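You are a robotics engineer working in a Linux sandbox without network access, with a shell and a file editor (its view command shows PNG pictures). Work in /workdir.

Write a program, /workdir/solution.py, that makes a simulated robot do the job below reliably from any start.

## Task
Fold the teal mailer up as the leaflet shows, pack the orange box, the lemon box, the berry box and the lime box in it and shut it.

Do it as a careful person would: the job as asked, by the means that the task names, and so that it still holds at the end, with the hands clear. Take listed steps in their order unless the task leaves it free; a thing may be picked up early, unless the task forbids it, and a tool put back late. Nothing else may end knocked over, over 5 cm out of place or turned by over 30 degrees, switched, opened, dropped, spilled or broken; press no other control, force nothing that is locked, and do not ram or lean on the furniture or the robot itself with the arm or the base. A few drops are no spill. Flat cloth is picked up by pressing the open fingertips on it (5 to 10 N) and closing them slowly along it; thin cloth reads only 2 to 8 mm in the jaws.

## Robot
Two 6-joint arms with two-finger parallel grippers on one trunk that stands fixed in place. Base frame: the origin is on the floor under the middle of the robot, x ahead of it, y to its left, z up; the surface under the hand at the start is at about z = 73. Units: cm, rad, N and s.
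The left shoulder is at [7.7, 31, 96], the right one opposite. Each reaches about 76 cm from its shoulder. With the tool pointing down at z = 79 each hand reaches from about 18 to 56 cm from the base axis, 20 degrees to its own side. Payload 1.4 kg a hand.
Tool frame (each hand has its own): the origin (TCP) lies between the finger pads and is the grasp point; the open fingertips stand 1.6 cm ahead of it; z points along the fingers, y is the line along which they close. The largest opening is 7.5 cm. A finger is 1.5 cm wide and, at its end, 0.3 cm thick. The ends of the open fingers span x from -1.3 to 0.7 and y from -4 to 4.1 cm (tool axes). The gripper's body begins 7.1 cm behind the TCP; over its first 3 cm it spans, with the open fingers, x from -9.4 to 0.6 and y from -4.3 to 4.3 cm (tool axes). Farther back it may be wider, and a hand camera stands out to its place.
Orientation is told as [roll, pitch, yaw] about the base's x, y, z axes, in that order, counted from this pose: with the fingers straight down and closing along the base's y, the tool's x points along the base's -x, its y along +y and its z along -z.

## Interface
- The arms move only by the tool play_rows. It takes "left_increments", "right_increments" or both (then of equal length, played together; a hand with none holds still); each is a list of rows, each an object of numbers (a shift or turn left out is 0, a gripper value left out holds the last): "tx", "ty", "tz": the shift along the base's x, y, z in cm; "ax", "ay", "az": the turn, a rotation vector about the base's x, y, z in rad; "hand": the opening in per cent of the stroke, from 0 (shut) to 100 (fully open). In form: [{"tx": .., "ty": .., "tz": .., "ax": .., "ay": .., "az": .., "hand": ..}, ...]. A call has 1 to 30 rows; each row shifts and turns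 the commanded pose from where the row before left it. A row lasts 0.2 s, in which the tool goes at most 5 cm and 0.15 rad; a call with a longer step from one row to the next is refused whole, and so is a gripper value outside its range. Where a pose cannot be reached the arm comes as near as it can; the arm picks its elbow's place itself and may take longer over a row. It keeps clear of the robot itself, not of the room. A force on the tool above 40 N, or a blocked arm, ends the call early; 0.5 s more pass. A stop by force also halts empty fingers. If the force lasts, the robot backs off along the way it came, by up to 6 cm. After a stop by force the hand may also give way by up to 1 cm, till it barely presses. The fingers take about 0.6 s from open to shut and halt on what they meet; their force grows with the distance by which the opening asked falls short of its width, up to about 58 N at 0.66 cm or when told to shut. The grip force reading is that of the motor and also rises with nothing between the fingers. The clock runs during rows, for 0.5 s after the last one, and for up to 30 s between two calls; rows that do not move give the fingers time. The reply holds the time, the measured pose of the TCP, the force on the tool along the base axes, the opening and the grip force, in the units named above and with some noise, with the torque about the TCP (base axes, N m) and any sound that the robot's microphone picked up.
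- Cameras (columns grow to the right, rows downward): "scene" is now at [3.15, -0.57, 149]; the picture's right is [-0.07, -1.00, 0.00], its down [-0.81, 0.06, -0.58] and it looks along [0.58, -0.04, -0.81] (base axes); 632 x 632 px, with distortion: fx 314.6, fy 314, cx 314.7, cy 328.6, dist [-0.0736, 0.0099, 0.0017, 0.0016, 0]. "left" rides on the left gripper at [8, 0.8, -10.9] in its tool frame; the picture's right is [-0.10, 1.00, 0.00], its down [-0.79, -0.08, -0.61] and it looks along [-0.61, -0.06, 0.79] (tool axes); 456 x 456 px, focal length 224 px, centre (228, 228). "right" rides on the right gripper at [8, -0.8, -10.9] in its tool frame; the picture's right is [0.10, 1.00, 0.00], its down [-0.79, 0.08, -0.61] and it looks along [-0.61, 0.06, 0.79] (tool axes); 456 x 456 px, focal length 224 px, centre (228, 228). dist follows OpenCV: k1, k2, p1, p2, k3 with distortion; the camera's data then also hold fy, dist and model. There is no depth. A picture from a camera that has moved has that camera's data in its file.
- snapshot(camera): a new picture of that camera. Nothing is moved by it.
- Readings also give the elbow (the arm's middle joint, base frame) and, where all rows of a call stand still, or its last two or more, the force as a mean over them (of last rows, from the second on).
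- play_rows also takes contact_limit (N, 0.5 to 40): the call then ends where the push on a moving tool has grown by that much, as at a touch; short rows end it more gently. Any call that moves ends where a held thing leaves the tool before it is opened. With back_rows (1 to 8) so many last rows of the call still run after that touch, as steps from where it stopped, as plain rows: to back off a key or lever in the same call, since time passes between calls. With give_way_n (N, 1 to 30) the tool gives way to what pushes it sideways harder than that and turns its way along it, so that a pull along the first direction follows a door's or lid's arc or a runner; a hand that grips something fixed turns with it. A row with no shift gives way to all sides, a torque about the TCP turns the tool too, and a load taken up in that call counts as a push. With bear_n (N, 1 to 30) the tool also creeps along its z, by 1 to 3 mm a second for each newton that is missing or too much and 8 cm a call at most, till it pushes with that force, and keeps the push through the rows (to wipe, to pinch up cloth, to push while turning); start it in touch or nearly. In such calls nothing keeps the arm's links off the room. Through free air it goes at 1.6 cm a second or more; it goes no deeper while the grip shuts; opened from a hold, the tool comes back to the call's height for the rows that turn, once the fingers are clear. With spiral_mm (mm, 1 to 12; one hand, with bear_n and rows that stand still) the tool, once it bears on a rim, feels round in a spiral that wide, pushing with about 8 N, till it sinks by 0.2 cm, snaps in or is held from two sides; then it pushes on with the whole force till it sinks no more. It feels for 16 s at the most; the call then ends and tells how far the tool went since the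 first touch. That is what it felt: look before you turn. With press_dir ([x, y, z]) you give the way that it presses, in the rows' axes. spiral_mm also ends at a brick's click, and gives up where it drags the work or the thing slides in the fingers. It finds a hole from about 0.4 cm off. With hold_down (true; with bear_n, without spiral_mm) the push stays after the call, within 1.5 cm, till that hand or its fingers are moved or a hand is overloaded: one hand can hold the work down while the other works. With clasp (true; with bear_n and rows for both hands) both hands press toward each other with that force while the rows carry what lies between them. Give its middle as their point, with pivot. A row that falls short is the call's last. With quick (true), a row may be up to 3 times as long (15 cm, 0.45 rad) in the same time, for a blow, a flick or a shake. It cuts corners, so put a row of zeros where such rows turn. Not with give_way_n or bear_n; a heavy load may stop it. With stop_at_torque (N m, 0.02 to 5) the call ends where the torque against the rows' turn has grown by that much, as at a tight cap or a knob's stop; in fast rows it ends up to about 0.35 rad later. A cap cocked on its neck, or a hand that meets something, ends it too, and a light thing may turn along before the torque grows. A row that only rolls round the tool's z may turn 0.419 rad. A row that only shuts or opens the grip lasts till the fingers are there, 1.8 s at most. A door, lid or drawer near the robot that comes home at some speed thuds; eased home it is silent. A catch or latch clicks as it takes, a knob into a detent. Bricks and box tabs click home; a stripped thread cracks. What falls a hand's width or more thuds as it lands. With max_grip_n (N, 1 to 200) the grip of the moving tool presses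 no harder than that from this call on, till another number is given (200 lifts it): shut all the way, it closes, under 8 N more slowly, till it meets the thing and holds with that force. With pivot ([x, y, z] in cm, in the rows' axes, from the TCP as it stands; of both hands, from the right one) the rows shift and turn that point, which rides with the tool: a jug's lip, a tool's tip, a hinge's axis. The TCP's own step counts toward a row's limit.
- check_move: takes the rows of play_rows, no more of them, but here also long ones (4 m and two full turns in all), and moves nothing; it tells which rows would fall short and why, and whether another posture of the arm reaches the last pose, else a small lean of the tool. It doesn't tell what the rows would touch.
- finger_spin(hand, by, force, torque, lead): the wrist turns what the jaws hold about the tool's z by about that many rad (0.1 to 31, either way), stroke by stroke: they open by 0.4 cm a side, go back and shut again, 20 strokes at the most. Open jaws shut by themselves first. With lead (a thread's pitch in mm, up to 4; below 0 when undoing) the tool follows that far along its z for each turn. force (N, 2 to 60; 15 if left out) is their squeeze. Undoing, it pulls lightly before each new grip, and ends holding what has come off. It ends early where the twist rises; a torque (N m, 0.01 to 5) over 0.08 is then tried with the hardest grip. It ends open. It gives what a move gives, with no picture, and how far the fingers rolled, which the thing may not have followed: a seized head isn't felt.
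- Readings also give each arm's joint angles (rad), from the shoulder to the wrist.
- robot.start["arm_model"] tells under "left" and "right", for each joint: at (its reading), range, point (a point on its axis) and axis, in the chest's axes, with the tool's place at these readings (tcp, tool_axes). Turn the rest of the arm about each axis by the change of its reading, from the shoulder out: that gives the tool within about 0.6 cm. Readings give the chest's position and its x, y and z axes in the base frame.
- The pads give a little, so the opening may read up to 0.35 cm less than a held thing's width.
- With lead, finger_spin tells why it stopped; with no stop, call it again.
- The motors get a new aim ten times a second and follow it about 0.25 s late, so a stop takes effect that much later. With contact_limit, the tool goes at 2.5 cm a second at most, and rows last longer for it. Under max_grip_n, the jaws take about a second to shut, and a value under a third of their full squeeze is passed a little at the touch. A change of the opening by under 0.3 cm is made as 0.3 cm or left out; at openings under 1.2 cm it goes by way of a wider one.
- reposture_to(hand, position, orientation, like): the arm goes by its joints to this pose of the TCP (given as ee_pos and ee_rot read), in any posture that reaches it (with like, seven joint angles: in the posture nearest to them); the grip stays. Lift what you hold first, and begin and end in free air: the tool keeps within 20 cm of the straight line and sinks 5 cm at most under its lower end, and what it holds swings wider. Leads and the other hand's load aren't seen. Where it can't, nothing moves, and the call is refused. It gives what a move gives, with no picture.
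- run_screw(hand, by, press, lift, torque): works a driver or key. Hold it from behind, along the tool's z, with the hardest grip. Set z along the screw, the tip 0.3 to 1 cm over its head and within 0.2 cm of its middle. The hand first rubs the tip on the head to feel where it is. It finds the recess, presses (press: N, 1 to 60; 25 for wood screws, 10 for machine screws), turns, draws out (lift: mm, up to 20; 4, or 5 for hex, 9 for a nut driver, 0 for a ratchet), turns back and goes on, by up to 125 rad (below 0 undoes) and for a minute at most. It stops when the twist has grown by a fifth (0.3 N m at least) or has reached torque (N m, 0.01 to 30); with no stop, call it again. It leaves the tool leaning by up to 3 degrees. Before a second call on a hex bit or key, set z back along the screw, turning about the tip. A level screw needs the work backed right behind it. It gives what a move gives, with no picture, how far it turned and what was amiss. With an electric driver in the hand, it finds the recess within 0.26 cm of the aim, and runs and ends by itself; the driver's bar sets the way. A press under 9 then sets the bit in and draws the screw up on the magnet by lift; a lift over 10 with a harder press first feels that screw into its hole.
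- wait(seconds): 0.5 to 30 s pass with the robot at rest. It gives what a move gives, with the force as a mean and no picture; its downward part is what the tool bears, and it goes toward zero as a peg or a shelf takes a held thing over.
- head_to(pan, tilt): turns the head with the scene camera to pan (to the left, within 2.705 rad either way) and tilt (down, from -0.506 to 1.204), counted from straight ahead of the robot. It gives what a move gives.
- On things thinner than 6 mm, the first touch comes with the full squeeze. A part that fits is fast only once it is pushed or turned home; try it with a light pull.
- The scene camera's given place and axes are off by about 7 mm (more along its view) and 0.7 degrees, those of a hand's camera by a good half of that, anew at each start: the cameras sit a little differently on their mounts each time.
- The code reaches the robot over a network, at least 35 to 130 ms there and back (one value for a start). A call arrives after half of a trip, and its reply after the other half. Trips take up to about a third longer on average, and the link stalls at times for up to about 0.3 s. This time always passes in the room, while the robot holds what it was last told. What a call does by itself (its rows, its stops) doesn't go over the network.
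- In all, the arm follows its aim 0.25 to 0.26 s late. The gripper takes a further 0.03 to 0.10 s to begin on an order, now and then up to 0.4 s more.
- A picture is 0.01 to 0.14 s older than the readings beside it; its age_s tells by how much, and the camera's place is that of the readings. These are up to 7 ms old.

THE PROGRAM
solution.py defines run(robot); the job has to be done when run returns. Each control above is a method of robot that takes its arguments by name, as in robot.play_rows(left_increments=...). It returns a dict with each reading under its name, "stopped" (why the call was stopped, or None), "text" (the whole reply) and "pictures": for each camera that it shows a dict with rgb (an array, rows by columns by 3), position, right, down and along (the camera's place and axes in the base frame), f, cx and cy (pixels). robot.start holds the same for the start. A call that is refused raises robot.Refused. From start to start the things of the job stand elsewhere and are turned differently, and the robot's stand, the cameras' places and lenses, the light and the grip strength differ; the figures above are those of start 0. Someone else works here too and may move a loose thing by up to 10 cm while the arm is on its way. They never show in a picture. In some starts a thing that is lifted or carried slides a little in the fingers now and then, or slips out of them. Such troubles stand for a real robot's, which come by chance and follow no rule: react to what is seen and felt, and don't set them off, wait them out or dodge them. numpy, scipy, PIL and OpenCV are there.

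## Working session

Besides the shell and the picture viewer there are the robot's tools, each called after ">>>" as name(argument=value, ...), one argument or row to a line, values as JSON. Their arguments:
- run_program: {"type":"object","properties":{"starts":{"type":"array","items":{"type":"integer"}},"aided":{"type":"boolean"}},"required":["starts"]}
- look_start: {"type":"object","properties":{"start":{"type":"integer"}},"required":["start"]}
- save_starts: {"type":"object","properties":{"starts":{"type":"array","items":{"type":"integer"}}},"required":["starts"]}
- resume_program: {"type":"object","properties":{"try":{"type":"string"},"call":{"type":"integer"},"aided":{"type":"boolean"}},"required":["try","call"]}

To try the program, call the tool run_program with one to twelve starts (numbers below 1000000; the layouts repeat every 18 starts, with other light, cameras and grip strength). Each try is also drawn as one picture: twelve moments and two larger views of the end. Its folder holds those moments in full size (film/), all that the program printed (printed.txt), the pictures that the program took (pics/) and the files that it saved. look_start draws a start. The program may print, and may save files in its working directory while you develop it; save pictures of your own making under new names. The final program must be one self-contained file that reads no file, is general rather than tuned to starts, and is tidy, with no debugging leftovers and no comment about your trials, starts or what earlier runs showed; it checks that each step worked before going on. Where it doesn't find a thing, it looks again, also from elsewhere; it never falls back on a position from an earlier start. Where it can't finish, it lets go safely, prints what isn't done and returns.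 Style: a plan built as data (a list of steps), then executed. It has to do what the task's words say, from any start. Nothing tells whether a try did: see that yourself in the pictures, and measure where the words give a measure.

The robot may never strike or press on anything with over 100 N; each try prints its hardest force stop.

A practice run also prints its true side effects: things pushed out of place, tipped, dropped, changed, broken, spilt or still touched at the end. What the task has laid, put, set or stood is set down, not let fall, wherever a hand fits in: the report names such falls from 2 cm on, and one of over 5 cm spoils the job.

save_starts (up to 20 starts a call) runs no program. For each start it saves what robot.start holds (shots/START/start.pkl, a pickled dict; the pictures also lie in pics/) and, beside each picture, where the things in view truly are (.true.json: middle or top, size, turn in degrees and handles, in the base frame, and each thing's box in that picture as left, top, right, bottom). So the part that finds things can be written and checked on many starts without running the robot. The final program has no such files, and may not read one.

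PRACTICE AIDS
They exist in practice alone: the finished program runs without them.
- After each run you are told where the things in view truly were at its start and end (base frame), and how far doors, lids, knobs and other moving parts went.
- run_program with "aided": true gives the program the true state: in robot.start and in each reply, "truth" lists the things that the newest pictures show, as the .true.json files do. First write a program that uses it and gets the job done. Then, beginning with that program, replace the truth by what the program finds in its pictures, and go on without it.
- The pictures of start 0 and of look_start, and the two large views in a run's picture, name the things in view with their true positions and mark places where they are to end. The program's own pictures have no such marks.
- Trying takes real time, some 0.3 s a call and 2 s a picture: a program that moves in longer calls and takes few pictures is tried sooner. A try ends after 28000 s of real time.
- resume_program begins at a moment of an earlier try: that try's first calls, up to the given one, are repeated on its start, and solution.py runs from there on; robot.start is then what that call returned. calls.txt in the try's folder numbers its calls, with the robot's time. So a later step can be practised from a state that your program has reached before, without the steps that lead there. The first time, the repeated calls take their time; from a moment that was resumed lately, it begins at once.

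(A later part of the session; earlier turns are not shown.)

```bash
cd /workdir; cat dev/x9.py; cat dev/base.py; cat dev/mk.sh; cat dev/dbg.py
```

```text
def riding(mailer,ref,panel,pose):
    (r0,s0),(r1,s1)=ref.frames()[panel],mailer.frames()[panel]; R=r1@r0.T
    return Pose(R@(pose.tip-s0)+s1,R@pose.axes,pose.force,pose.opening,pose.pace)
def wing_pose(m,side,angle,opening=0,back=0,pitch=45,d=2.1,z=10.6):
    ref=m.but({'back':90,'lid':0,f'{side} wing':0}); st=Stance(ref,side,0,pitch)
    p=st.at([LID_U+d,HALF_V,z]); p=p.shifted(-back*p.axes[:,2],opening=opening)
    return riding(m.but({f'{side} wing':angle}),ref,f'{side} wing',p)
LIDK=('lid','tuck','left wing','right wing','x','y','yaw')
def both(self,f,**k): self.rig.move_both({s:f(s) for s in SIDES},**k)
def wings(self):
    rig,m=self.rig,self.mailer
    W=lambda s,a,**k: wing_pose(m,s,a,**k)
    def first(s):
        p=W(s,m[f'{s} wing'],opening=4,back=6); p.pace=None; return [p,W(s,m[f'{s} wing'],opening=4)]
    both(self,first); rig.settle(*SIDES)
    both(self,lambda s:[W(s,m[f'{s} wing'])]*6,max_grip_n=8); self.note('held',*LIDK)
    last=(0,0)
    for pair in ((45,45),(45,110),(45,62),(110,50),(62,62)):
        rig.move_both({s:[W(s,a) for a in np.linspace(a0,a1,8)[1:]] for s,a0,a1 in zip(SIDES,last,pair)}); last=pair
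        if max(pair)>100: rig.wait(6); self.peek()
    both(self,lambda s:[W(s,62,opening=3)]*3+[W(s,62,opening=3,back=6)]); self.rest(*SIDES); self.see()
def tuck_pose(m,lid,tuck,opening=0,back=0):
    ref=m.but({'back':90,'lid':0,'tuck':0}); p=Stance(ref,'right',0,41).at([4.8,HALF_V,14.66+2.0]); p=p.shifted(-back*p.axes[:,2],opening=opening)
    return riding(m.but({'lid':lid,'tuck':tuck}),ref,'tuck',p)
def tuck(self):
    rig,m=self.rig,self.mailer; T=lambda *a,**k: tuck_pose(m,*a,**k)
    p=T(m['lid'],m['tuck'],4,5); p.pace=None
    rig.move('right',p,T(m['lid'],m['tuck'],4)); rig.settle('right'); rig.move('right',*[T(m['lid'],m['tuck'])]*6,max_grip_n=8); self.note('held',*LIDK)
    rig.move('right',*[T(-25*t,97*t) for t in np.linspace(0.1,1,10)]); rig.wait(5); self.peek()
    rig.move('right',T(-15,80),T(-5,62),*[T(-5,62,3)]*3,T(-5,62,3,5)); self.peek()
def overfold(self):
    rig=self.rig; self.see(); m=self.mailer; t0=m['tuck']
    def P(lid,t,clear,lean,f=0):
        mm=m.but({'lid':lid,'tuck':t}); p,n=outside(mm,'right','tuck',5.6,19.47+3.4,clear)
        return Stance(m,'right',0,42,lean,90).at(p,f*unit([0,HALF_V,WALL]-p*[0,1,1]),0,.7)
    g=rig.arms['right'].goal
    rig.move('right',g.shifted(6*UP,opening=0),P(m['lid'],t0,.6,10).shifted(4*UP),P(m['lid'],t0,.6,10)); rig.settle('right')
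    for seg in ([(5,t0+10,.1,10,1),(14,78,.1,12,1)],[(14,95,.1,15,1),(10,110,.1,20,2)],[(5,125,.1,28,2),(0,140,.1,35,3)]):
        rig.move('right',*[P(*k) for k in seg]); self.peek(); self.note('f',*LIDK)
    rig.wait(8)
    rig.move('right',*[P(*k) for k in ((0,125,.1,28),(0,110,.1,20),(0,95,.1,15),(0,80,.3,12),(0,75,3,12))]); self.rest('right'); self.see()
def straddle(m,side,panel,spot,stance,edge=1,least=0,clear=.1,force=0):
    "front finger at a spot of a flap's outer face, the other one on the lid"
    st=Stance(m,side,*stance); st.corner=st.corner*edge
    p,_=outside(m,side,panel,*spot,clear); rot,shift=m.frames()['lid']
    world=st.origin+st.frame@p
    gap=max(((shift-world)@rot[:,2]-.1)/(st.across@rot[:,2]),least)
    return st.at(p,force*unit([0,HALF_V,WALL-2]-p*[0,1,1]),gap,.7,-gap/2)
def corner_pose(m,side,wing,lid,d,clear=.15,least=0):
    return straddle(m.but({f'{side} wing':wing,'lid':lid}),side,f'{side} wing',(LID_U+2.7,9.89+d),(20,42,np.clip(lid+10,10,52),90),-1,least,clear)
def lower(self):
    rig,m=self.rig,self.mailer; C=lambda s,*a: corner_pose(m,s,*a); l0=m['lid']
    def first(s):
        p=C(s,m[f'{s} wing'],l0,7.2,.9,3.8); return [p.shifted(m.axes@[5*SIDES[s],0,1],opening=p.opening,pace=None),p.shifted(0,opening=p.opening)]
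    both(self,first,max_grip_n=30); rig.settle(*SIDES); self.note('at',*LIDK)
    both(self,lambda s:[C(s,w,l0,7.2,.1,3.3) for w in np.linspace(m[f'{s} wing'],101,6)]); self.peek(); self.note('in',*LIDK)
    for seg in ((l0+5,22,30),(36,42,47,53)):
        both(self,lambda s:[C(s,101,l,7.3-l/60) for l in seg]); self.peek(); self.note('lid',*LIDK)
def leave(self,s,lid):
    m=self.mailer; p=corner_pose(m,s,88,lid,6.6,.5,3.5); self.rig.move(s,p,p.shifted(m.axes@[5*SIDES[s],0,3]),p.shifted(m.axes@[5*SIDES[s],0,9]))
def foldtuck(self):
    rig,m=self.rig,self.mailer; S=lambda *a,**k: shut_pose(m,*a,**k)
    p=S(m['lid'],m['tuck'],.6,5); l0=m['lid']
    rig.move('right',p.shifted(-6*p.axes[:,2],opening=p.opening,pace=None),p); rig.settle('right')
    for seg in (np.linspace(m['tuck'],85,4),(95,105,116),(125,135,145)):
        rig.move('right',*[S(l0+min(3+(t-m['tuck'])/4,14),t,least=np.interp(t,(85,116,135),(5,3,0))) for t in seg]); self.peek(); self.note('a',*LIDK)
    rig.wait(6); rig.move('right',S(16,135),S(24,125)); rig.wait(3); self.peek()
    p=S(12,75,.5,5); rig.move('right',S(20,110),S(16,95,least=4),p,p.shifted(6*UP)); self.rest('right'); self.see()
DevJob.foldtuck=foldtuck
def shut_pose(m,lid,tuck,clear=.1,least=0,lean=20,u=3.8,pitch=39):
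    return straddle(m.but({'lid':lid,'tuck':tuck}),'right','tuck',(u,19.47+3.2),(0,pitch,lean,90),1,least,clear,np.clip((tuck-m['tuck'])/16,0,3))
def lid_pose(m,lid,force=0,clear=.15,u=6.2):
    p,n=outside(m.but({'lid':lid}),'left','lid',u,9.89+7.5,clear)
    return Stance(m,'left',0,51,0,90).at(p,force*n,0,.6)
def shut(self):
    rig=self.rig; leave(self,'left',50); self.see(); m=self.mailer; S=lambda *a,**k: shut_pose(m,*a,**k); L=lambda *a: lid_pose(m,*a)
    rig.move('left',L(50).shifted(4*UP,opening=0),L(45),L(54,1)); self.peek()
    leave(self,'right',50); self.see(); m=self.mailer
    p=S(m['lid'],m['tuck'],.6,5.5); l0=m['lid']
    rig.move('right',p.shifted(6*UP,opening=p.opening),p); rig.settle('right')
    for seg in (np.linspace(m['tuck'],95,4),(105,115,122)):
        rig.move('right',*[S(l0+2,t,least=np.interp(t,(85,110),(5,0))) for t in seg]); self.peek(); self.note('a',*LIDK)
    for seg in (((56,122),(61,121)),((65,117),(70,112))):
        rig.move_both({'right':[S(*k) for k in seg],'left':[L(k[0],1.5) for k in seg]}); self.peek(); self.note('b',*LIDK)
    g=rig.arms['right'].goal
    rig.move('right',*[g.shifted(0,opening=g.opening+1.5)]*2,g.shifted(7*UP)); self.peek()
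    rig.move('left',L(76,2),L(83,3),L(90,5),L(90,8),L(90,8)); self.peek(); self.note('c',*LIDK)
    rig.move('left',L(90),L(90).shifted(7*UP)); self.rest(*SIDES); self.see(); rig.wait(10); self.peek()
for f in (wings,tuck,overfold,lower,shut): setattr(DevJob,f.__name__,f)
def clamp(self,side):
    rig=self.rig; a=Stance(self.mailer,side,-90,43).at([8.05,-1.8,3.4]); self.holder=side
    rig.move(side,a.shifted(-6*a.axes[:,2],opening=3,pace=None),a.shifted(0,opening=3)); rig.settle(side)
    rig.move(side,*[a.shifted(0,opening=0)]*6,max_grip_n=15)
def unclamp(self,side):
    rig=self.rig; b=rig.arms[side].goal; self.holder=0
    rig.move(side,*[b.shifted(0,opening=3)]*3,b.shifted(-6*b.axes[:,2])); self.rest(side)
DevJob.clamp=clamp; DevJob.unclamp=unclamp
def backstop(self,side):
    rig=self.rig; st=Stance(self.mailer,side,0,45); self.holder=side
    rig.move(side,st.at([3,6.8,9],opening=0,pace=None),st.at([1,6.5,2])); rig.settle(side); rig.move(side,st.at([1,5.7,2],pace=.5))
def unstop(self,side):
    g=self.rig.arms[side].goal; self.holder=0; self.rig.move(side,g.shifted(self.mailer.axes@[0,1,0]),g.shifted(self.mailer.axes@[4*SIDES[side],1,9])); self.rest(side)
DevJob.backstop=backstop; DevJob.unstop=unstop
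class DevJob(Job):
    def note(self,tag,*keys):
        s=''
        for h,a in self.rig.arms.items():
            p=self.mailer.local(a.pose.tip)
            if abs(p[0])<22 and p[1]>-13 and (h!=getattr(self,'holder',0)): s+=' %s(%.1f %.1f %.1f|%.1f %.1f %.1f o%.1f g%.0f F%.0f %.0f %.0f)'%(h[0].upper(),*p,*((a.pose.tip-a.goal.tip)@self.mailer.axes),a.opening,self.rig.reply[h+'_gripper_force'],*(np.array(self.rig.reply[h+'_contact_force'])@self.mailer.axes))
        t=truth_of(self.rig.reply)
        print('  ',tag,s,tr(self.rig,*keys) if keys else brief(t))
    def survey(self):
        rig=self.rig; self.rest(*SIDES)
        sv=rig.look('scene'); m,sc=find_blank(sv); views=[sv]
        for h in SIDES:
            for u,v,z,*st in ((0,0,17,-90,0,0,0),(5,12,12,-90,0,10,0),(3,2,10,0,0,0,0),(10,0,12,30,20,0,0),(6,-3,11,-120,0,25,180)):
                p=Stance(m,h,*st).at([u,v,z],opening=STROKE,pace=None)
                if rig.arms[h].solve(p) is None: print('skip',h,u,v); continue
                rig.move(h,p); views.append(rig.look(h))
            self.rest(h)
        m,mi=calibrate(rig,views,m); self.mailer=m; rig.look('scene'); t=truth_of(rig.reply)
        print('cal',[(len(k),round(float(np.median(abs(k))),2)) for k in mi],brief(m.values)[:60],'truth',brief(t))
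        self.gauge=(m['yaw']-t['yaw'],np.array([t['x'],t['y'],0]),np.array([m['x'],m['y'],0]))
    def see(self,snap=True):
        if snap: self.rig.look('scene')
        t=dict(TRUTH); g=self.gauge; t0=dict(t)
        if 'x' in t:
            p=about(UP,g[0])@(np.array([t['x'],t['y'],0])-g[1])+g[2]; t.update(x=p[0],y=p[1],yaw=t['yaw']+g[0])
        self.mailer=self.mailer.but({k:v for k,v in t.items() if k not in('z','tilt')}); print('   see',brief(t0))
    def box(self,name):
        self.rig.look('scene'); g=self.gauge
        t=[t for t in self.rig.reply['truth'] if t['name']==name+' box'][0]
        p=about(UP,g[0])@(np.array([*t['centre'][:2],0])-g[1])+g[2]; return (p[0],p[1],t['yaw']+g[0])
    def park(self,name,goal):
        b=self.box(name); side='left' if b[1]>0 else 'right'
        self.carry(side,*self.grips(side,b,goal)[0]); self.rest(side); print('  ',np.round(self.box(name),1))
    def hold(self,side,*a,**k):
        self.holder=side; Job.hold(self,side,*a,**k)
    def withdraw(self,side):
        self.holder=0; Job.withdraw(self,side)
    def go(self,side,panel,keys,note=True,k=0.0,show=()):
        for a,b in zip(keys,keys[1:]):
            self.rig.move(side,*self.arc(side,panel,[a,b],k))
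            if note: self.note('%d'%b[0],*show)
    def pause(self,s): self.rig.take(self.rig.robot.wait(seconds=s))
    def peek(self,*cams):
        t={}
        for c in cams or ('scene',): self.rig.look(c); t.update(truth_of(self.rig.reply))
        print('   peek',brief(t))
    def set(self,d): self.mailer=self.mailer.but(d)
#!/bin/sh
# mk.sh experiment [run step]
cd /workdir
cat src/[a-y]_*.py dev/dbg.py > solution.py
python - "$2" "$3" >> solution.py <<'P'
import sys,base64,glob,pickle
if sys.argv[1]:
    f=glob.glob(f'runs/{int(sys.argv[1]):03d}_*/ck{sys.argv[2]}.pkl')[0]; b=open(f,'rb').read()
    print('CK=',repr(base64.b64encode(b).decode())); print(f,'call',pickle.loads(b)['n'],file=sys.stderr)
else: print('CK=None')
P
cat dev/base.py "$1" >> solution.py
python -m py_compile solution.py


import pickle, time
LOG=[]; TRUTH={}
SHORT={'front wall':'front','back wall':'back','lid':'lid','tuck flap':'tuck'}
for _s in SIDES:
    SHORT.update({f'{_s} front ear':f'{_s} front ear',f'{_s} back ear':f'{_s} back ear',f'{_s} outer wall':f'{_s} outer',f'{_s} wall top':f'{_s} rim',f'{_s} inner wall':f'{_s} inner',f'{_s} lid wing':f'{_s} wing'})
def truth_of(reply):
    v={}
    for t in reply.get('truth') or []:
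        if t['name']=='teal mailer': v.update(x=t['centre'][0],y=t['centre'][1],yaw=t['yaw'],tilt=t['tilt'],z=t['centre'][2])
        elif t['name'][12:] in SHORT: v[SHORT[t['name'][12:]]]=t['now']
    return v
def brief(v):
    ab=lambda k:''.join(w[0] for w in k.split()) if ' ' in k else k
    return ' '.join(f'{ab(k)}={x:g}' for k,x in v.items() if abs(x)>=2 and k!='z' or k=='y')
def show(rig,m,tag,sides=('left','right')):
    s=f"{tag} t{rig.reply['time_s']:.0f}"
    for h in sides:
        a=rig.arms[h]
        s+=f" {h[0].upper()}{np.round(m.local(a.pose.tip),2)} e{np.round((a.pose.tip-a.goal.tip)@m.axes,1)} F{np.round(np.array(rig.reply[h+'_contact_force'])@m.axes).astype(int)}"
    snd=[str(v) for k,v in rig.reply.items() if 'sound' in k or 'hear' in k]
    print(s,'|',brief(truth_of(rig.reply)),*snd)
def why(rig):
    t=rig.reply['text']; i=t.find('out of reach'); return t[i:i+160].split('\n')[0] if i>=0 else str(rig.reply['stopped'])
def tr(rig,*keys):
    t=truth_of(rig.reply); return ' '.join('%g'%t.get(k,np.nan) for k in keys)
class Counting:
    def __init__(s,robot,n): s.robot,s.n,s.start,s.Refused=robot,n,robot.start,robot.Refused
    def __getattr__(s,k):
        f=getattr(s.robot,k)
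        def g(**kw):
            s.n+=1; r=f(**kw)
            TRUTH.update(truth_of(r))
            if k=='play_rows':
                LOG.append((s.n,kw,r)); del LOG[:-3]
                if r['stopped']:
                    for n,a,b in LOG[-1:]:
                        for h in SIDES:
                            if h+'_increments' in a:
                                R=a[h+'_increments']; print('   dbg',n,h,len(R),[[round(x[c],1) for c in('tx','ty','tz')] for x in R[:4]],b[h+'_ee_pos'],b[h+'_contact_force'],b[h+'_opening'],b[h+'_gripper_force'],'other',b[OTHER[h]+'_contact_force'],r['stopped'][:70])
            for key,v in r.items():
                if ('sound' in key or 'hear' in key or 'micro' in key) and v: print('   SOUND',key,v)
            return r
        return g
import io,base64
import sys
def flat(o):
    if type(o).__name__ in('Job','DevJob','Rig','Arm','Chain','Mailer','Pose','Stance','Box','Table'): return ('@',type(o).__name__,{k:flat(v) for k,v in o.__dict__.items() if k not in('robot','reply','views')})
    if isinstance(o,dict): return {k:flat(v) for k,v in o.items()}
    if isinstance(o,list): return [flat(v) for v in o]
    return o
def unflat(o):
    if isinstance(o,tuple) and len(o)==3 and isinstance(o[0],str) and o[0]=='@':
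        x=object.__new__(globals()[o[1]]); x.__dict__.update({k:unflat(v) for k,v in o[2].items()}); return x
    if isinstance(o,dict): return {k:unflat(v) for k,v in o.items()}
    if isinstance(o,list): return [unflat(v) for v in o]
    return o
def drive(robot,cls,plan,stop=None):
    ck=pickle.loads(base64.b64decode(CK)) if CK else None
    robot=Counting(robot,ck['n'] if ck else 0)
    if ck: job=unflat(ck['job']); job.rig.robot=robot; job.rig.reply=robot.start; job.rig.__dict__.setdefault('clicks',0); first=ck['k']
    else: job=cls(robot); first=0
    for k,step in list(enumerate(plan))[first:stop]:
        pickle.dump(dict(n=robot.n,k=k,job=flat(job)),open(f'ck{k}.pkl','wb'))
        print(f"[{k} c{robot.n}]",*step[:3],end=' ' if step[0] in('pinch','see','rest','hold','withdraw') else '\n')
        try: getattr(job,step[0])(*step[1:])
        except Trouble as e:
            print('TROUBLE',str(e)[:60],why(job.rig)[:150]); break
    else:
        k=len(plan[:stop]); pickle.dump(dict(n=robot.n,k=k,job=flat(job)),open(f'ck{k}.pkl','wb')); print(f'[{k} call {robot.n}] end')
    return job
```

```bash
cd /workdir; cat src/b_vision.py src/d_cal.py; for i in 1 4 5 6 8; do echo "#### x$i"; cat dev/x$i.py; done; cat dev/crop.py
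```

```text
# ---------------------------------------------------------------- pictures

class View:
    """A picture, with its camera's place and the colour measures that the searches use."""

    def __init__(self, camera, picture):
        self.camera, self.joints, self.rgb = camera, None, picture["rgb"]
        self.position = np.array(picture["position"], float)
        axes = np.array([picture["right"], picture["down"], picture["along"]], float).T
        self.axes = Rotation.from_matrix(axes).as_matrix()
        self.told = (self.position, self.axes)
        self.focal = np.array([picture["f"], picture.get("fy", picture["f"])], float)
        self.centre = np.array([picture["cx"], picture["cy"]], float)
        self.dist = np.array(picture.get("dist", np.zeros(5)), float)
        self.smooth = cv2.GaussianBlur(self.rgb.astype(np.float32), (0, 0), 0.7)
        red, green, blue = np.moveaxis(self.smooth + 4, 2, 0)
        self.cyan = np.minimum(np.log(green / red), np.log(blue / red))
        self.yellow = np.minimum(np.log(green / blue), np.log(red / blue))
        self.contrast = blue - red

    def ride_on(self, arm):
        """Keep the camera's place in the tool's frame, with the angles that the joints had."""
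        tcp, tool = arm.chain.pose(arm.joints)
        self.told = ((self.position - tcp) @ tool, tool.T @ self.axes)
        self.joints = arm.joints - BACKLASH * arm.lead / FRICTION

    def project(self, points):
        local = (np.asarray(points, float) - self.position) @ self.axes
        depth = np.maximum(local[..., 2], 1e-3)
        x, y = np.clip(local[..., 0] / depth, -1.5, 1.5), np.clip(local[..., 1] / depth, -1.5, 1.5)
        k1, k2, p1, p2, k3 = self.dist
        r2 = x * x + y * y
        gain = 1 + r2 * (k1 + r2 * (k2 + r2 * k3))
        bent = np.stack([x * gain + 2 * p1 * x * y + p2 * (r2 + 2 * x * x),
                         y * gain + p1 * (r2 + 2 * y * y) + 2 * p2 * x * y], -1)
        return bent * self.focal + self.centre

    def sample(self, image, pixels, outside=0.0):
        return map_coordinates(image, [pixels[..., 1], pixels[..., 0]], order=1, cval=outside)

    def from_above(self, image, xs, ys, z):
        """The image as it would look on the level plane z, rows along xs and columns along ys."""
        grid = np.stack(np.broadcast_arrays(xs[:, None], ys[None, :], z), -1)
        pixels = self.project(grid).astype(np.float32)
        return cv2.remap(image, pixels[..., 0], pixels[..., 1], cv2.INTER_LINEAR)


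TEAL, WOOD = 0.33, 0.28         # least cyan of the mailer, least yellow of the table


def find_blank(view):
    """The flat blank's rough place in a scene picture, and the share of it that shows as teal."""
    cell, reach = 0.5, 26
    xs, ys = np.arange(-10, 95, cell), np.arange(-60, 60, cell)
    teal = view.from_above((view.cyan > TEAL).astype(np.float32), xs, ys, TABLE_Z)
    wood = view.from_above((view.yellow > WOOD).astype(np.float32), xs, ys, TABLE_Z)
    size = int(2 * reach / cell) + 1
    best = (-np.inf, None)
    for yaw in range(-180, 180, 4):
        shape = np.zeros((size, size), np.uint8)
        for outline in Mailer({"x": reach, "y": reach, "yaw": yaw}).outlines().values():
            cv2.fillPoly(shape, [np.round(outline[:, 1::-1] / cell).astype(np.int32)], 1)
        rim = cv2.dilate(shape, np.ones((9, 9))) - shape
        score = (cv2.matchTemplate(teal - wood, shape.astype(np.float32), cv2.TM_CCORR)
                 - cv2.matchTemplate(teal, rim.astype(np.float32), cv2.TM_CCORR)) / shape.sum()
        i, j = np.unravel_index(score.argmax(), score.shape)
        if score[i, j] > best[0]:
            best = (score[i, j], Mailer({"x": xs[i] + reach, "y": ys[j] + reach, "yaw": float(yaw)}))
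    return best[1], best[0]


def _edge_points(spacing=0.45):
    """For each panel, points along its outline and the outward direction there."""
    result = {}
    for name, (_, _, _, outline) in PANELS.items():
        points, outward = [], []
        for a, b in zip(outline, np.roll(outline, -1, 0)):
            length = np.linalg.norm(b - a)
            if length > 0.9:
                for t in np.linspace(0.35 / length, 1 - 0.35 / length, int(length / spacing)):
                    points.append(a + t * (b - a))
                    outward.append(np.cross(b - a, UP) / length)
        result[name] = (np.array(points), np.array(outward))
    return result


EDGES = _edge_points()


class Edges:
    """Points of the mailer's outline, each matched to a place in one picture."""

    def __init__(self, view, mailer, reach):
        self.view = view
        frames = mailer.frames()
        cover = np.zeros(view.cyan.shape, np.uint8)
        for outline in mailer.outlines().values():
            if ((outline - view.position) @ view.axes[:, 2]).min() > 1:
                cv2.fillPoly(cover, [np.round(view.project(outline) * 16).astype(np.int32)], 1, shift=4)
        self.matches = {}
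        steps = np.arange(-reach - 2.5, reach + 2.6, 0.5)
        for name, (flat, outward) in EDGES.items():
            rot, shift = frames[name]
            points = flat @ rot.T + shift
            pixels = view.project(points)
            along = view.project(points + 0.05 * np.cross(UP, outward) @ rot.T) - pixels
            normal = unit(along[:, ::-1] * [1, -1] + 1e-9)
            normal *= np.sign(((view.project(points + 0.05 * outward @ rot.T) - pixels) * normal).sum(1))[:, None]
            face = np.sign(((view.project(points + 0.05 * rot[:, 2]) - pixels) * normal).sum(1))
            flat = flat + face[:, None] * UP * CARD / 2
            pixels = view.project(flat @ rot.T + shift)
            free = sum(view.sample(cover, pixels + k * normal, 1) for k in (2.5, 4.0)) == 0
            line = pixels[:, None] + steps[:, None] * normal[:, None]
            cyan, yellow, contrast = (view.sample(image, line) for image in (view.cyan, view.yellow, view.contrast))
            drop = contrast[:, 4:-6] - contrast[:, 6:-4]
            peak = (drop >= contrast[:, 3:-7] - contrast[:, 5:-5]) & (drop > contrast[:, 5:-5] - contrast[:, 7:-3])
            found = peak & (cyan[:, :-10] > TEAL) & (yellow[:, 10:] > WOOD) & (drop > 0.2 * (contrast[:, :-10] - contrast[:, 10:]))
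            pick = np.where(found, np.abs(steps[5:-5]), np.inf).argmin(1)
            keep = free & found.any(1) & ((points - view.position) @ view.axes[:, 2] > 3)
            if keep.any():
                window = np.take_along_axis(contrast, pick[:, None] + np.arange(1, 10), 1)
                weight = np.maximum(-np.diff(window, axis=1), 0) ** 2 + 1e-9
                offset = steps[pick + 5] + weight @ np.arange(-1.75, 1.8, 0.5) / weight.sum(1)
                self.matches[name] = (flat[keep], (pixels + offset[:, None] * normal)[keep], normal[keep])

    def misses(self, frames):
        """Distances (px) of the matched places from the outline."""
        if not self.matches:
            return np.zeros(0)
        points = np.vstack([flat @ frames[name][0].T + frames[name][1] for name, (flat, _, _) in self.matches.items()])
        pixels, normals = (np.vstack([match[k] for match in self.matches.values()]) for k in (1, 2))
        return ((self.view.project(points) - pixels) * normals).sum(1)


def soften(misses, scale):
    """Residuals whose squares sum to a Cauchy loss."""
    return np.sign(misses) * np.sqrt(np.log1p((misses / scale) ** 2))


def fit_outline(views, unpack, spreads, reaches, extra=lambda x: []):
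    """Fit parameters (about zero, with these spreads) to the mailer's outline in the pictures.

    unpack(x) places the views' cameras and returns the mailer. Gives x and each view's misses.
    """
    x = np.zeros(len(spreads))
    for reach in reaches:
        mailer = unpack(x)
        edges = [Edges(view, mailer, reach) for view in views]
        scale = max(0.6, reach / 5)

        def residuals(x):
            frames = unpack(x).frames()
            return np.concatenate([0.6 * soften(e.misses(frames), scale) for e in edges] + [x / spreads, extra(x)])

        x = least_squares(residuals, x, x_scale=spreads, max_nfev=6).x
    frames = unpack(x).frames()
    return x, [e.misses(frames) for e in edges]


FINGERTIPS = np.array([[0.5, -4.03, 1.6], [0.5, 4.03, 1.6]])      # open, tool frame


def fingertip_misses(views):
    """Where the open fingertips show in one hand's pictures, as a function of its camera's mount error."""
    view = copy.copy(views[0])
    bright = np.max([other.smooth.max(2) for other in views], 0)
    position, axes = view.position, view.axes = view.told
    found = []
    for tip in FINGERTIPS:
        column, row = view.project(tip).astype(int)
        patch = cv2.resize(bright[row - 20:row + 40, column - 30:column + 30], None, fx=4, fy=4)
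        dark = np.percentile(patch, 3)
        mask = patch < dark + 0.4 * (np.percentile(patch[:120], 50) - dark)
        _, labels, stats, _ = cv2.connectedComponentsWithStats(mask.astype(np.uint8))
        rows, columns = np.nonzero(labels == 1 + stats[1:, cv2.CC_STAT_AREA].argmax())
        top = np.array([columns[rows < rows.min() + 8].mean(), rows.min()])
        found.append((top + 0.5) / 4 - 0.5 + [column - 30, row - 20])

    def misses(mount):
        view.position, view.axes = position + mount[:3], turn(mount[3:]) @ axes
        return (view.project(FINGERTIPS) - found).ravel()

    return misses


def calibrate(rig, views, mailer):
    """Fit the blank's place and the arms' and cameras' errors to pictures of the flat blank."""
    arms = list(rig.arms.values())
    tips = [fingertip_misses([view for view in views if view.camera == arm.side]) for arm in arms]
    per_arm = np.r_[[0.02] * 6, 0.8, 0.5, 0.4, 0.012, 0.012, [0.3] * 3, [0.006] * 3]
    spreads = np.r_[3.0, 3.0, 5.0, [0.6] * 3, [0.01] * 3, per_arm, per_arm]

    def unpack(x):
        rig.scene_error = x[3:9]
        for arm, errors in zip(arms, x[9:].reshape(2, -1)):
            arm.true, arm.mount = arm.chain.adjusted(errors[:6], errors[6:9], errors[9:11]), errors[11:]
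        for view in views:
            rig.place_camera(view)
        return mailer.but({"x": mailer["x"] + x[0], "y": mailer["y"] + x[1], "yaw": mailer["yaw"] + x[2]})

    def fingertips(_):
        return np.concatenate([4 * soften(misses(arm.mount), 1.5) for arm, misses in zip(arms, tips)])

    x, misses = fit_outline(views, unpack, spreads, [24, 14, 8, 4, 2.5, 2], fingertips)
    return unpack(x), misses
#### x1
def wedge(self):
    rig,m=self.rig,self.mailer
    st=Stance(m,'right',-90,0,55,180)
    rig.move('right',st.at([14.5,14.5,6],opening=0,pace=None),st.at([13.5,14.5,1.0]),max_grip_n=200)
    rig.settle('right')
    rig.move('right',st.at([13.5,14.5,0.25],-1*UP,pace=.4),st.at([11,14.5,0.25],-1*UP,pace=.6),st.at([8.6,14.5,0.4],pace=.6))
    self.go('right','back',[(0,8.6,14.5,0,-90,0,55,180),(15,8.3,14.5,0,-90,0,58,180),(50,8.3,14,0,-90,0,60,180),(80,8.3,13.5,.1,-90,-5,55,180),(100,8.3,13,.1,-90,-5,50,180),(125,8.3,13,0,-90,0,45,180)],0,.15)
    self.pause(6)
    self.go('right','back',[(125,8.3,13,0,-90,0,45,180),(90,8.3,13,.2,-90,-5,50,180),(62,8.3,13,.7,-90,-10,58,180)],0); self.note('back')
def stage2(self):
    K=[(60,8.3,13,.8,-90,-10,58,180),(62,5,11,1.2,-90,-14,60,180),(90,5,11,.4,-90,-5,55,180),(125,5,11,.2,-90,0,45,180),(151,5,11,.1,-90,10,35,180)]
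    self.go('right','back',K,0,.15); self.pause(10); self.note('top')
    self.go('right','back',K[:1:-1]+[(70,5,11,.6,-90,-5,50,180)],0)
    g=self.rig.arms['right'].goal
    self.rig.move('right',g.shifted(self.mailer.axes@[9,0,5])); self.note('out')
def front(self):
    rig,m=self.rig,self.mailer
    st=Stance(m,'right',0,35,25,90)
    rig.move('right',st.at([5.5,-11.5,6],opening=0,pace=None),st.at([5.5,-11,.55])); rig.settle('right')
    rig.move('right',st.at([5.5,-9.1,.55],pace=.5)); self.note('in')
    K=[(20,5.5,-9.05,.9,0,35,25,90),(45,5.5,-8.5,.5,0,35,25,90),(65,5.5,-8.4,.35,0,35,25,90),(90,5.5,-8.4,.35,0,35,20,90),(130,5.5,-8.7,.3,0,35,15,90),(152,5.5,-8.8,.2,0,35,15,90)]
    self.go('right','front',K,1,.15); self.pause(10); self.note('top'); self.go('right','front',K[:2:-1]+[(70,5.5,-8.4,.35,0,35,20,90)],0)
    self.rig.move('right',self.rig.arms['right'].goal.shifted(7*UP)); self.note('out')
DevJob.wedge=wedge; DevJob.stage2=stage2; DevJob.front=front
PLAN=[()]*3+[('ramp','right','front',(3,-4.89),-90,5.0),('ramp','right','right wing',(7.46,15.8),0,4.12),('rest','right'),('see',),
 ('hold','left',(6,-3),(0,38,33,90),0,15),('wedge',),('withdraw','left'),('see',),('hold','left',(17.3,0),(0,38,0,90),STROKE,22),('stage2',),('withdraw','left'),('rest','right'),('see',),
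 ('hold','left',(6,1.5),(0,35,12,90),0,15),('front',),('withdraw','left'),('rest','right'),('see',)]
def run(robot): drive(robot,DevJob,PLAN)
#### x4
KB=[(-26,11.6,6.0,.5,187,-31,8,-90),(0,11.6,6.0,.4,187,-31,8,-90),(25,11.6,6.0,.4,187,-31,-8,-90),(60,11.6,6.0,.3,187,-29,-27,-90),(90,11.6,5.95,.3,187,-27,-31,-90),(134,11.6,5.75,.4,187,-24,-31,-90)]
KF=[(-26,11.6,-6.0,.5,187,-24,22,90),(0,11.6,-6.0,.4,187,-24,22,90),(25,11.6,-6.0,.4,187,-24,18,90),(60,11.6,-6.0,.3,187,-24,10,90),(90,11.6,-5.95,.3,187,-24,5,90),(134,11.6,-5.75,.4,187,-24,0,90)]
def ear(self,side,which):
    rig=self.rig; self.mailer=m=self.mailer.but({which:88}); K=KB if which=='back' else KF; panel=f'{side} {which} ear'
    p,_=outside(m.but({panel:K[0][0]}),side,panel,*K[0][1:4]); st=Stance(m,side,*K[0][4:])
    rig.move(side,st.at(p+[5,0,6],opening=0,pace=None),st.at(p+[2,0,1]),st.at(p,pace=1)); rig.settle(side); self.note('in',panel,which)
    self.go(side,panel,K[:2],0,.045); self.go(side,panel,K[1:],1,.045,(panel,which)); rig.wait(6)
    B=[K[5],(90,*K[5][1:4],*K[4][4:]),(66,*K[5][1:4],*K[4][4:])]
    self.go(side,panel,B,1,0,(panel,which))
    g=rig.arms[side].goal; rig.move(side,g.shifted(st.frame@[3,0,2]),g.shifted(st.frame@[6,0,7])); self.note('out',panel,which)
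DevJob.ear=ear
PLAN=[()]*21
for s in ('right',):
    PLAN+=[('hold',OTHER[s],(17.3,0),(0,38,0,90),STROKE,22),('ear',s,'back'),('ear',s,'front'),('withdraw',OTHER[s]),('rest',s),('see',)]
def run(robot): drive(robot,DevJob,PLAN)
#### x5
# outer, fold, along the inner, clear, pitch, lean, gap of the second finger to the wall
KS=[(3,22,1.9,.5,0,50,None),(20,32,2.1,.35,0,50,None),(50,42,2.6,.25,8,54,None),(78,55,3.0,.15,22,52,None),(93,72,3.3,.1,34,36,.6),(92,95,3.3,.1,38,18,.1),(90,125,3.5,.1,38,3,0),(90,150,3.9,.05,38,0,0),(90,162,3.9,0,38,0,0)]
def side_pose(m,side,key,v=-1.0):
    outer,fold,along,clear,pitch,lean,room=key
    mm=m.but({f'{side} outer':outer,f'{side} rim':fold/2,f'{side} inner':fold/2})
    p,n=outside(mm,side,f'{side} inner',13.76+along,v,clear); p[2]=max(p[2],.3)
    op=0 if room is None else (SIDE_U+.1+room-p[0])/np.cos(np.radians(lean))
    return mm,Stance(m,side,-90,pitch,lean,180).at(p,n*min(.9,.3+outer/120),op,.7,-op/2),op
def roll(self,side):
    rig,m=self.rig,self.mailer
    st=Stance(m,side,-90,0,50,180)
    rig.move(side,st.at([21.5,-1,6],opening=0,pace=None),st.at([20.5,-1,1.0]),max_grip_n=10); rig.settle(side)
    rig.move(side,st.at([20,-1,.3],-.5*UP,pace=.4),st.at([17,-1,.3],-.5*UP,pace=.6))
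    P=(f'{side} outer',f'{side} rim',f'{side} inner',f'{side} front ear',f'{side} back ear','front','back')
    K=np.array([[-9 if x is None else x for x in k] for k in KS],float)
    for a,b in zip(K,K[1:]):
        poses=[]
        for t in np.linspace(0,1,6)[1:]:
            k=list(a+t*(b-a)); k[-1]=None if b[-1]<0 else (b[-1] if a[-1]<0 else k[-1])
            poses.append(side_pose(m,side,k)[1])
        rig.move(side,*poses); b[1]>90 and self.note('%d/%d'%tuple(b[:2]),*P)
def squeeze(self,side):
    rig=self.rig; arm=rig.arms[side]
    P=(f'{side} outer',f'{side} rim',f'{side} inner',f'{side} front ear',f'{side} back ear','front','back')
    g=arm.goal; p=self.mailer.local(arm.pose.tip); p[0]=8.05*SIDES[side]; g.tip=self.mailer.place(p)
    for grip,down in ((22,-3),(6,9)):
        rig.move(side,*[g.shifted(0,-down*UP,opening=0)]*6,max_grip_n=grip); self.note('squeezed %d %d'%(grip,down),*P)
    rig.move(side,g.shifted(0,opening=0),*[g.shifted(0,opening=2.5)]*3); self.note('open',*P)
    rig.move(side,g.shifted(-7*g.axes[:,2])); rig.look(side)
def press(self,side):
    rig=self.rig; st=Stance(self.mailer,side,0,0); p=np.array([7.75,0,5.25])
    P=(f'{side} outer',f'{side} rim',f'{side} inner',f'{side} front ear',f'{side} back ear','front','back')
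    rig.move(side,st.at(p+4*UP,opening=0,pace=None),st.at(p+UP)); rig.settle(side)
    rig.move(side,st.at(p,-2*UP,pace=.4),*[st.at(p,-10*UP)]*3); rig.look(side); self.note('pressed',*P)
    rig.move(side,st.at(p),st.at(p+4*UP)); self.rest(side)
DevJob.roll=roll; DevJob.squeeze=squeeze; DevJob.press=press
def tow(self,side,x):
    rig=self.rig; goal=self.mailer.but({'x':x,'y':0,'yaw':-90})
    a,b=(Stance(m,side,-90,30).at([8.05,-1,2.6]) for m in (self.mailer,goal))
    rig.move(side,a.shifted(-7*a.axes[:,2],opening=3.5,pace=None),a); rig.settle(side)
    rig.move(side,*[a.shifted(0,opening=0)]*6,b.shifted(0,pace=.7),max_grip_n=15); rig.settle(side)
    rig.move(side,*[b.shifted(0,opening=3)]*3,b.shifted(-7*b.axes[:,2])); self.rest(side); self.see()
DevJob.tow=tow
#### x6
exec_=None
def pushwall(self,side,which):
    rig,m=self.rig,self.mailer
    u,v,*st=(6,-8.6,0,35,20,90) if which=='front' else (5.5,8.9,-90,-18,55,180)
    K=[(a,u,v,.3,*st) for a in (60,75,85,93)]
    p,_=outside(m.but({which:60}),side,which,u,v,.3); S=Stance(m,side,*st); top=S.at(p).shifted(-7*S.axes[:,2],opening=0,pace=None)
    rig.move(side,top,S.at(p)); rig.settle(side)
    self.go(side,which,K,0,.15); self.peek(); rig.wait(3); self.note('top',which)
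    self.go(side,which,K[::-1],0); rig.move(side,top.shifted(0)); self.rest(side); self.see()
DevJob.pushwall=pushwall
def riding(mailer,ref,panel,pose):
    (r0,s0),(r1,s1)=ref.frames()[panel],mailer.frames()[panel]; R=r1@r0.T
    return Pose(R@(pose.tip-s0)+s1,R@pose.axes,pose.force,pose.opening,pose.pace)
def wing_pose(m,side,angle,opening=0,back=0,pitch=45,d=2.1,z=10.6):
    ref=m.but({'back':90,'lid':0,f'{side} wing':0}); st=Stance(ref,side,0,pitch)
    p=st.at([LID_U+d,HALF_V,z]); p=p.shifted(-back*p.axes[:,2],opening=opening)
    return riding(m.but({f'{side} wing':angle}),ref,f'{side} wing',p)
def unbend(self,side):
    rig,m=self.rig,self.mailer; w=m[f'{side} wing']; P=(f'{side} wing','back','lid')
    W=lambda a,b,**k: wing_pose(m.but({'back':b}),side,a,pitch=40,**k)
    p=W(w,m['back'],opening=4,back=6); p.pace=None
    rig.move(side,p,W(w,m['back'],opening=4)); rig.settle(side); self.peek()
    rig.move(side,*[W(w,m['back'])]*6,max_grip_n=8); self.note('held',*P)
    rig.move(side,W(0,85),W(-20,91)); rig.wait(4); self.peek()
    rig.move(side,W(0,88),*[W(0,88,opening=3)]*3,W(0,88,opening=3,back=6)); self.rest(side); self.see()
DevJob.unbend=unbend
#### x8
def box_grip(edge_point, axes, pitch, offset):
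    hand = axes @ tool_axes(0, pitch)
    corner = edge_point + axes @ (np.array([0.4, 0, 0.8]) + offset)
    return Pose(corner - 0.55 * min(pitch / 10, 1) * hand[:, 0], hand)
def grip_pose(place, half_turn, pitch, lean=0):
    x, y, yaw = place
    return box_grip(np.array([x, y, TABLE_Z]), about(UP, yaw + half_turn), pitch, np.zeros(3))
def stow(self,name,u,enter,tilt=0,drop=0):
    rig=self.rig
    for attempt in range(2):
        b=self.box(name); side='left' if b[1]>0 else 'right'; arm=rig.arms[side]; m=self.mailer
        s=np.sign(u); axes=m.axes@about([0,1,0],-s*tilt)@about(UP,-90)
        put=box_grip(m.place([u-s*1.6,.3,CARD+drop]),axes,37,np.array([0,s*1.6,0]))
        takes=[t for t in (grip_pose(b,h,37) for h in (0,180)) if arm.reaches([t,t.shifted(7*UP)])]
        if takes: break
        self.carry(side,*self.grips(side,b,(44,-24*SIDES[side],180))[0]); self.rest(side)
    take=takes[0]; at=lambda du,dv,dz,**k: put.shifted(m.axes@[du,dv,dz],**k)
    rig.move(side, take.shifted(7 * UP, opening=5.6, pace=None), take.shifted(2.5 * UP)); rig.settle(side)
    rig.move(side, take.shifted(0, pace=1.0)); rig.settle(side); rig.move(side, *[take.shifted(0, opening=0)] * 6, max_grip_n=15)
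    rig.move(side, take.shifted(3 * UP), at(22*SIDES[side]-u,-1.5,4, pace=None), at(16*SIDES[side]-u,-1.5,6.2-drop), at(enter-u,-1,6.2-drop,pace=3), holding=True); rig.look(side)
    rig.move(side, at(enter-u,0,5.5-drop), at(enter-u,0,2.3-drop), holding=True); rig.settle(side); self.note('over','x','y','yaw')
    rig.move(side, at(enter-u,0,1-drop,pace=.5), at(0,0,1-drop,pace=.4)); rig.settle(side); self.note('slid','x','y','yaw')
    rig.move(side, at(0,0,0,pace=.4)); self.note('down','x','y','yaw')
    rig.move(side, *[at(0,0,0,opening=3.7)]*3, at(-.25*s*tilt/7,0,2.5,pace=1), at(-.25*s*tilt/7,-2,7))
    rig.look(side); self.boxes(); self.rest(side); self.see()
def boxes(self):
    t=truth_of(self.rig.reply); m=Mailer({k:TRUTH[k] for k in('x','y','yaw')})
    print('   ',[(b['name'][:4],*np.round(m.local(b['centre']),1).tolist(),round(wrap(b['yaw']-m['yaw']-90,180))) for b in self.rig.reply['truth'] if b['name'].endswith(' box') and abs(m.local(b['centre'])[0])<9])
DevJob.stow=stow; DevJob.boxes=boxes
PLAN=[()]*58+[('stow','orange',-5.4,-4.6,13),('stow','lemon',5.4,4.6,13),('stow','berry',-2.15,-1.0,0,1.0),('stow','lime',1.6,1.6,0,0.2)]
def run(robot): drive(robot,DevJob,PLAN)
import sys
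from PIL import Image
# crop.py x0 y0 x1 y1 scale cols files...
x0,y0,x1,y1=map(int,sys.argv[1:5]); sc=float(sys.argv[5]); cols=int(sys.argv[6]); fs=sys.argv[7:]
w,h=int((x1-x0)*sc),int((y1-y0)*sc)
out=Image.new('RGB',(w*cols,h*((len(fs)+cols-1)//cols)))
for i,f in enumerate(fs): out.paste(Image.open(f).convert('RGB').crop((x0,y0,x1,y1)).resize((w,h),Image.BICUBIC),(i%cols*w,i//cols*h))
out.save('/tmp/g.png')
```

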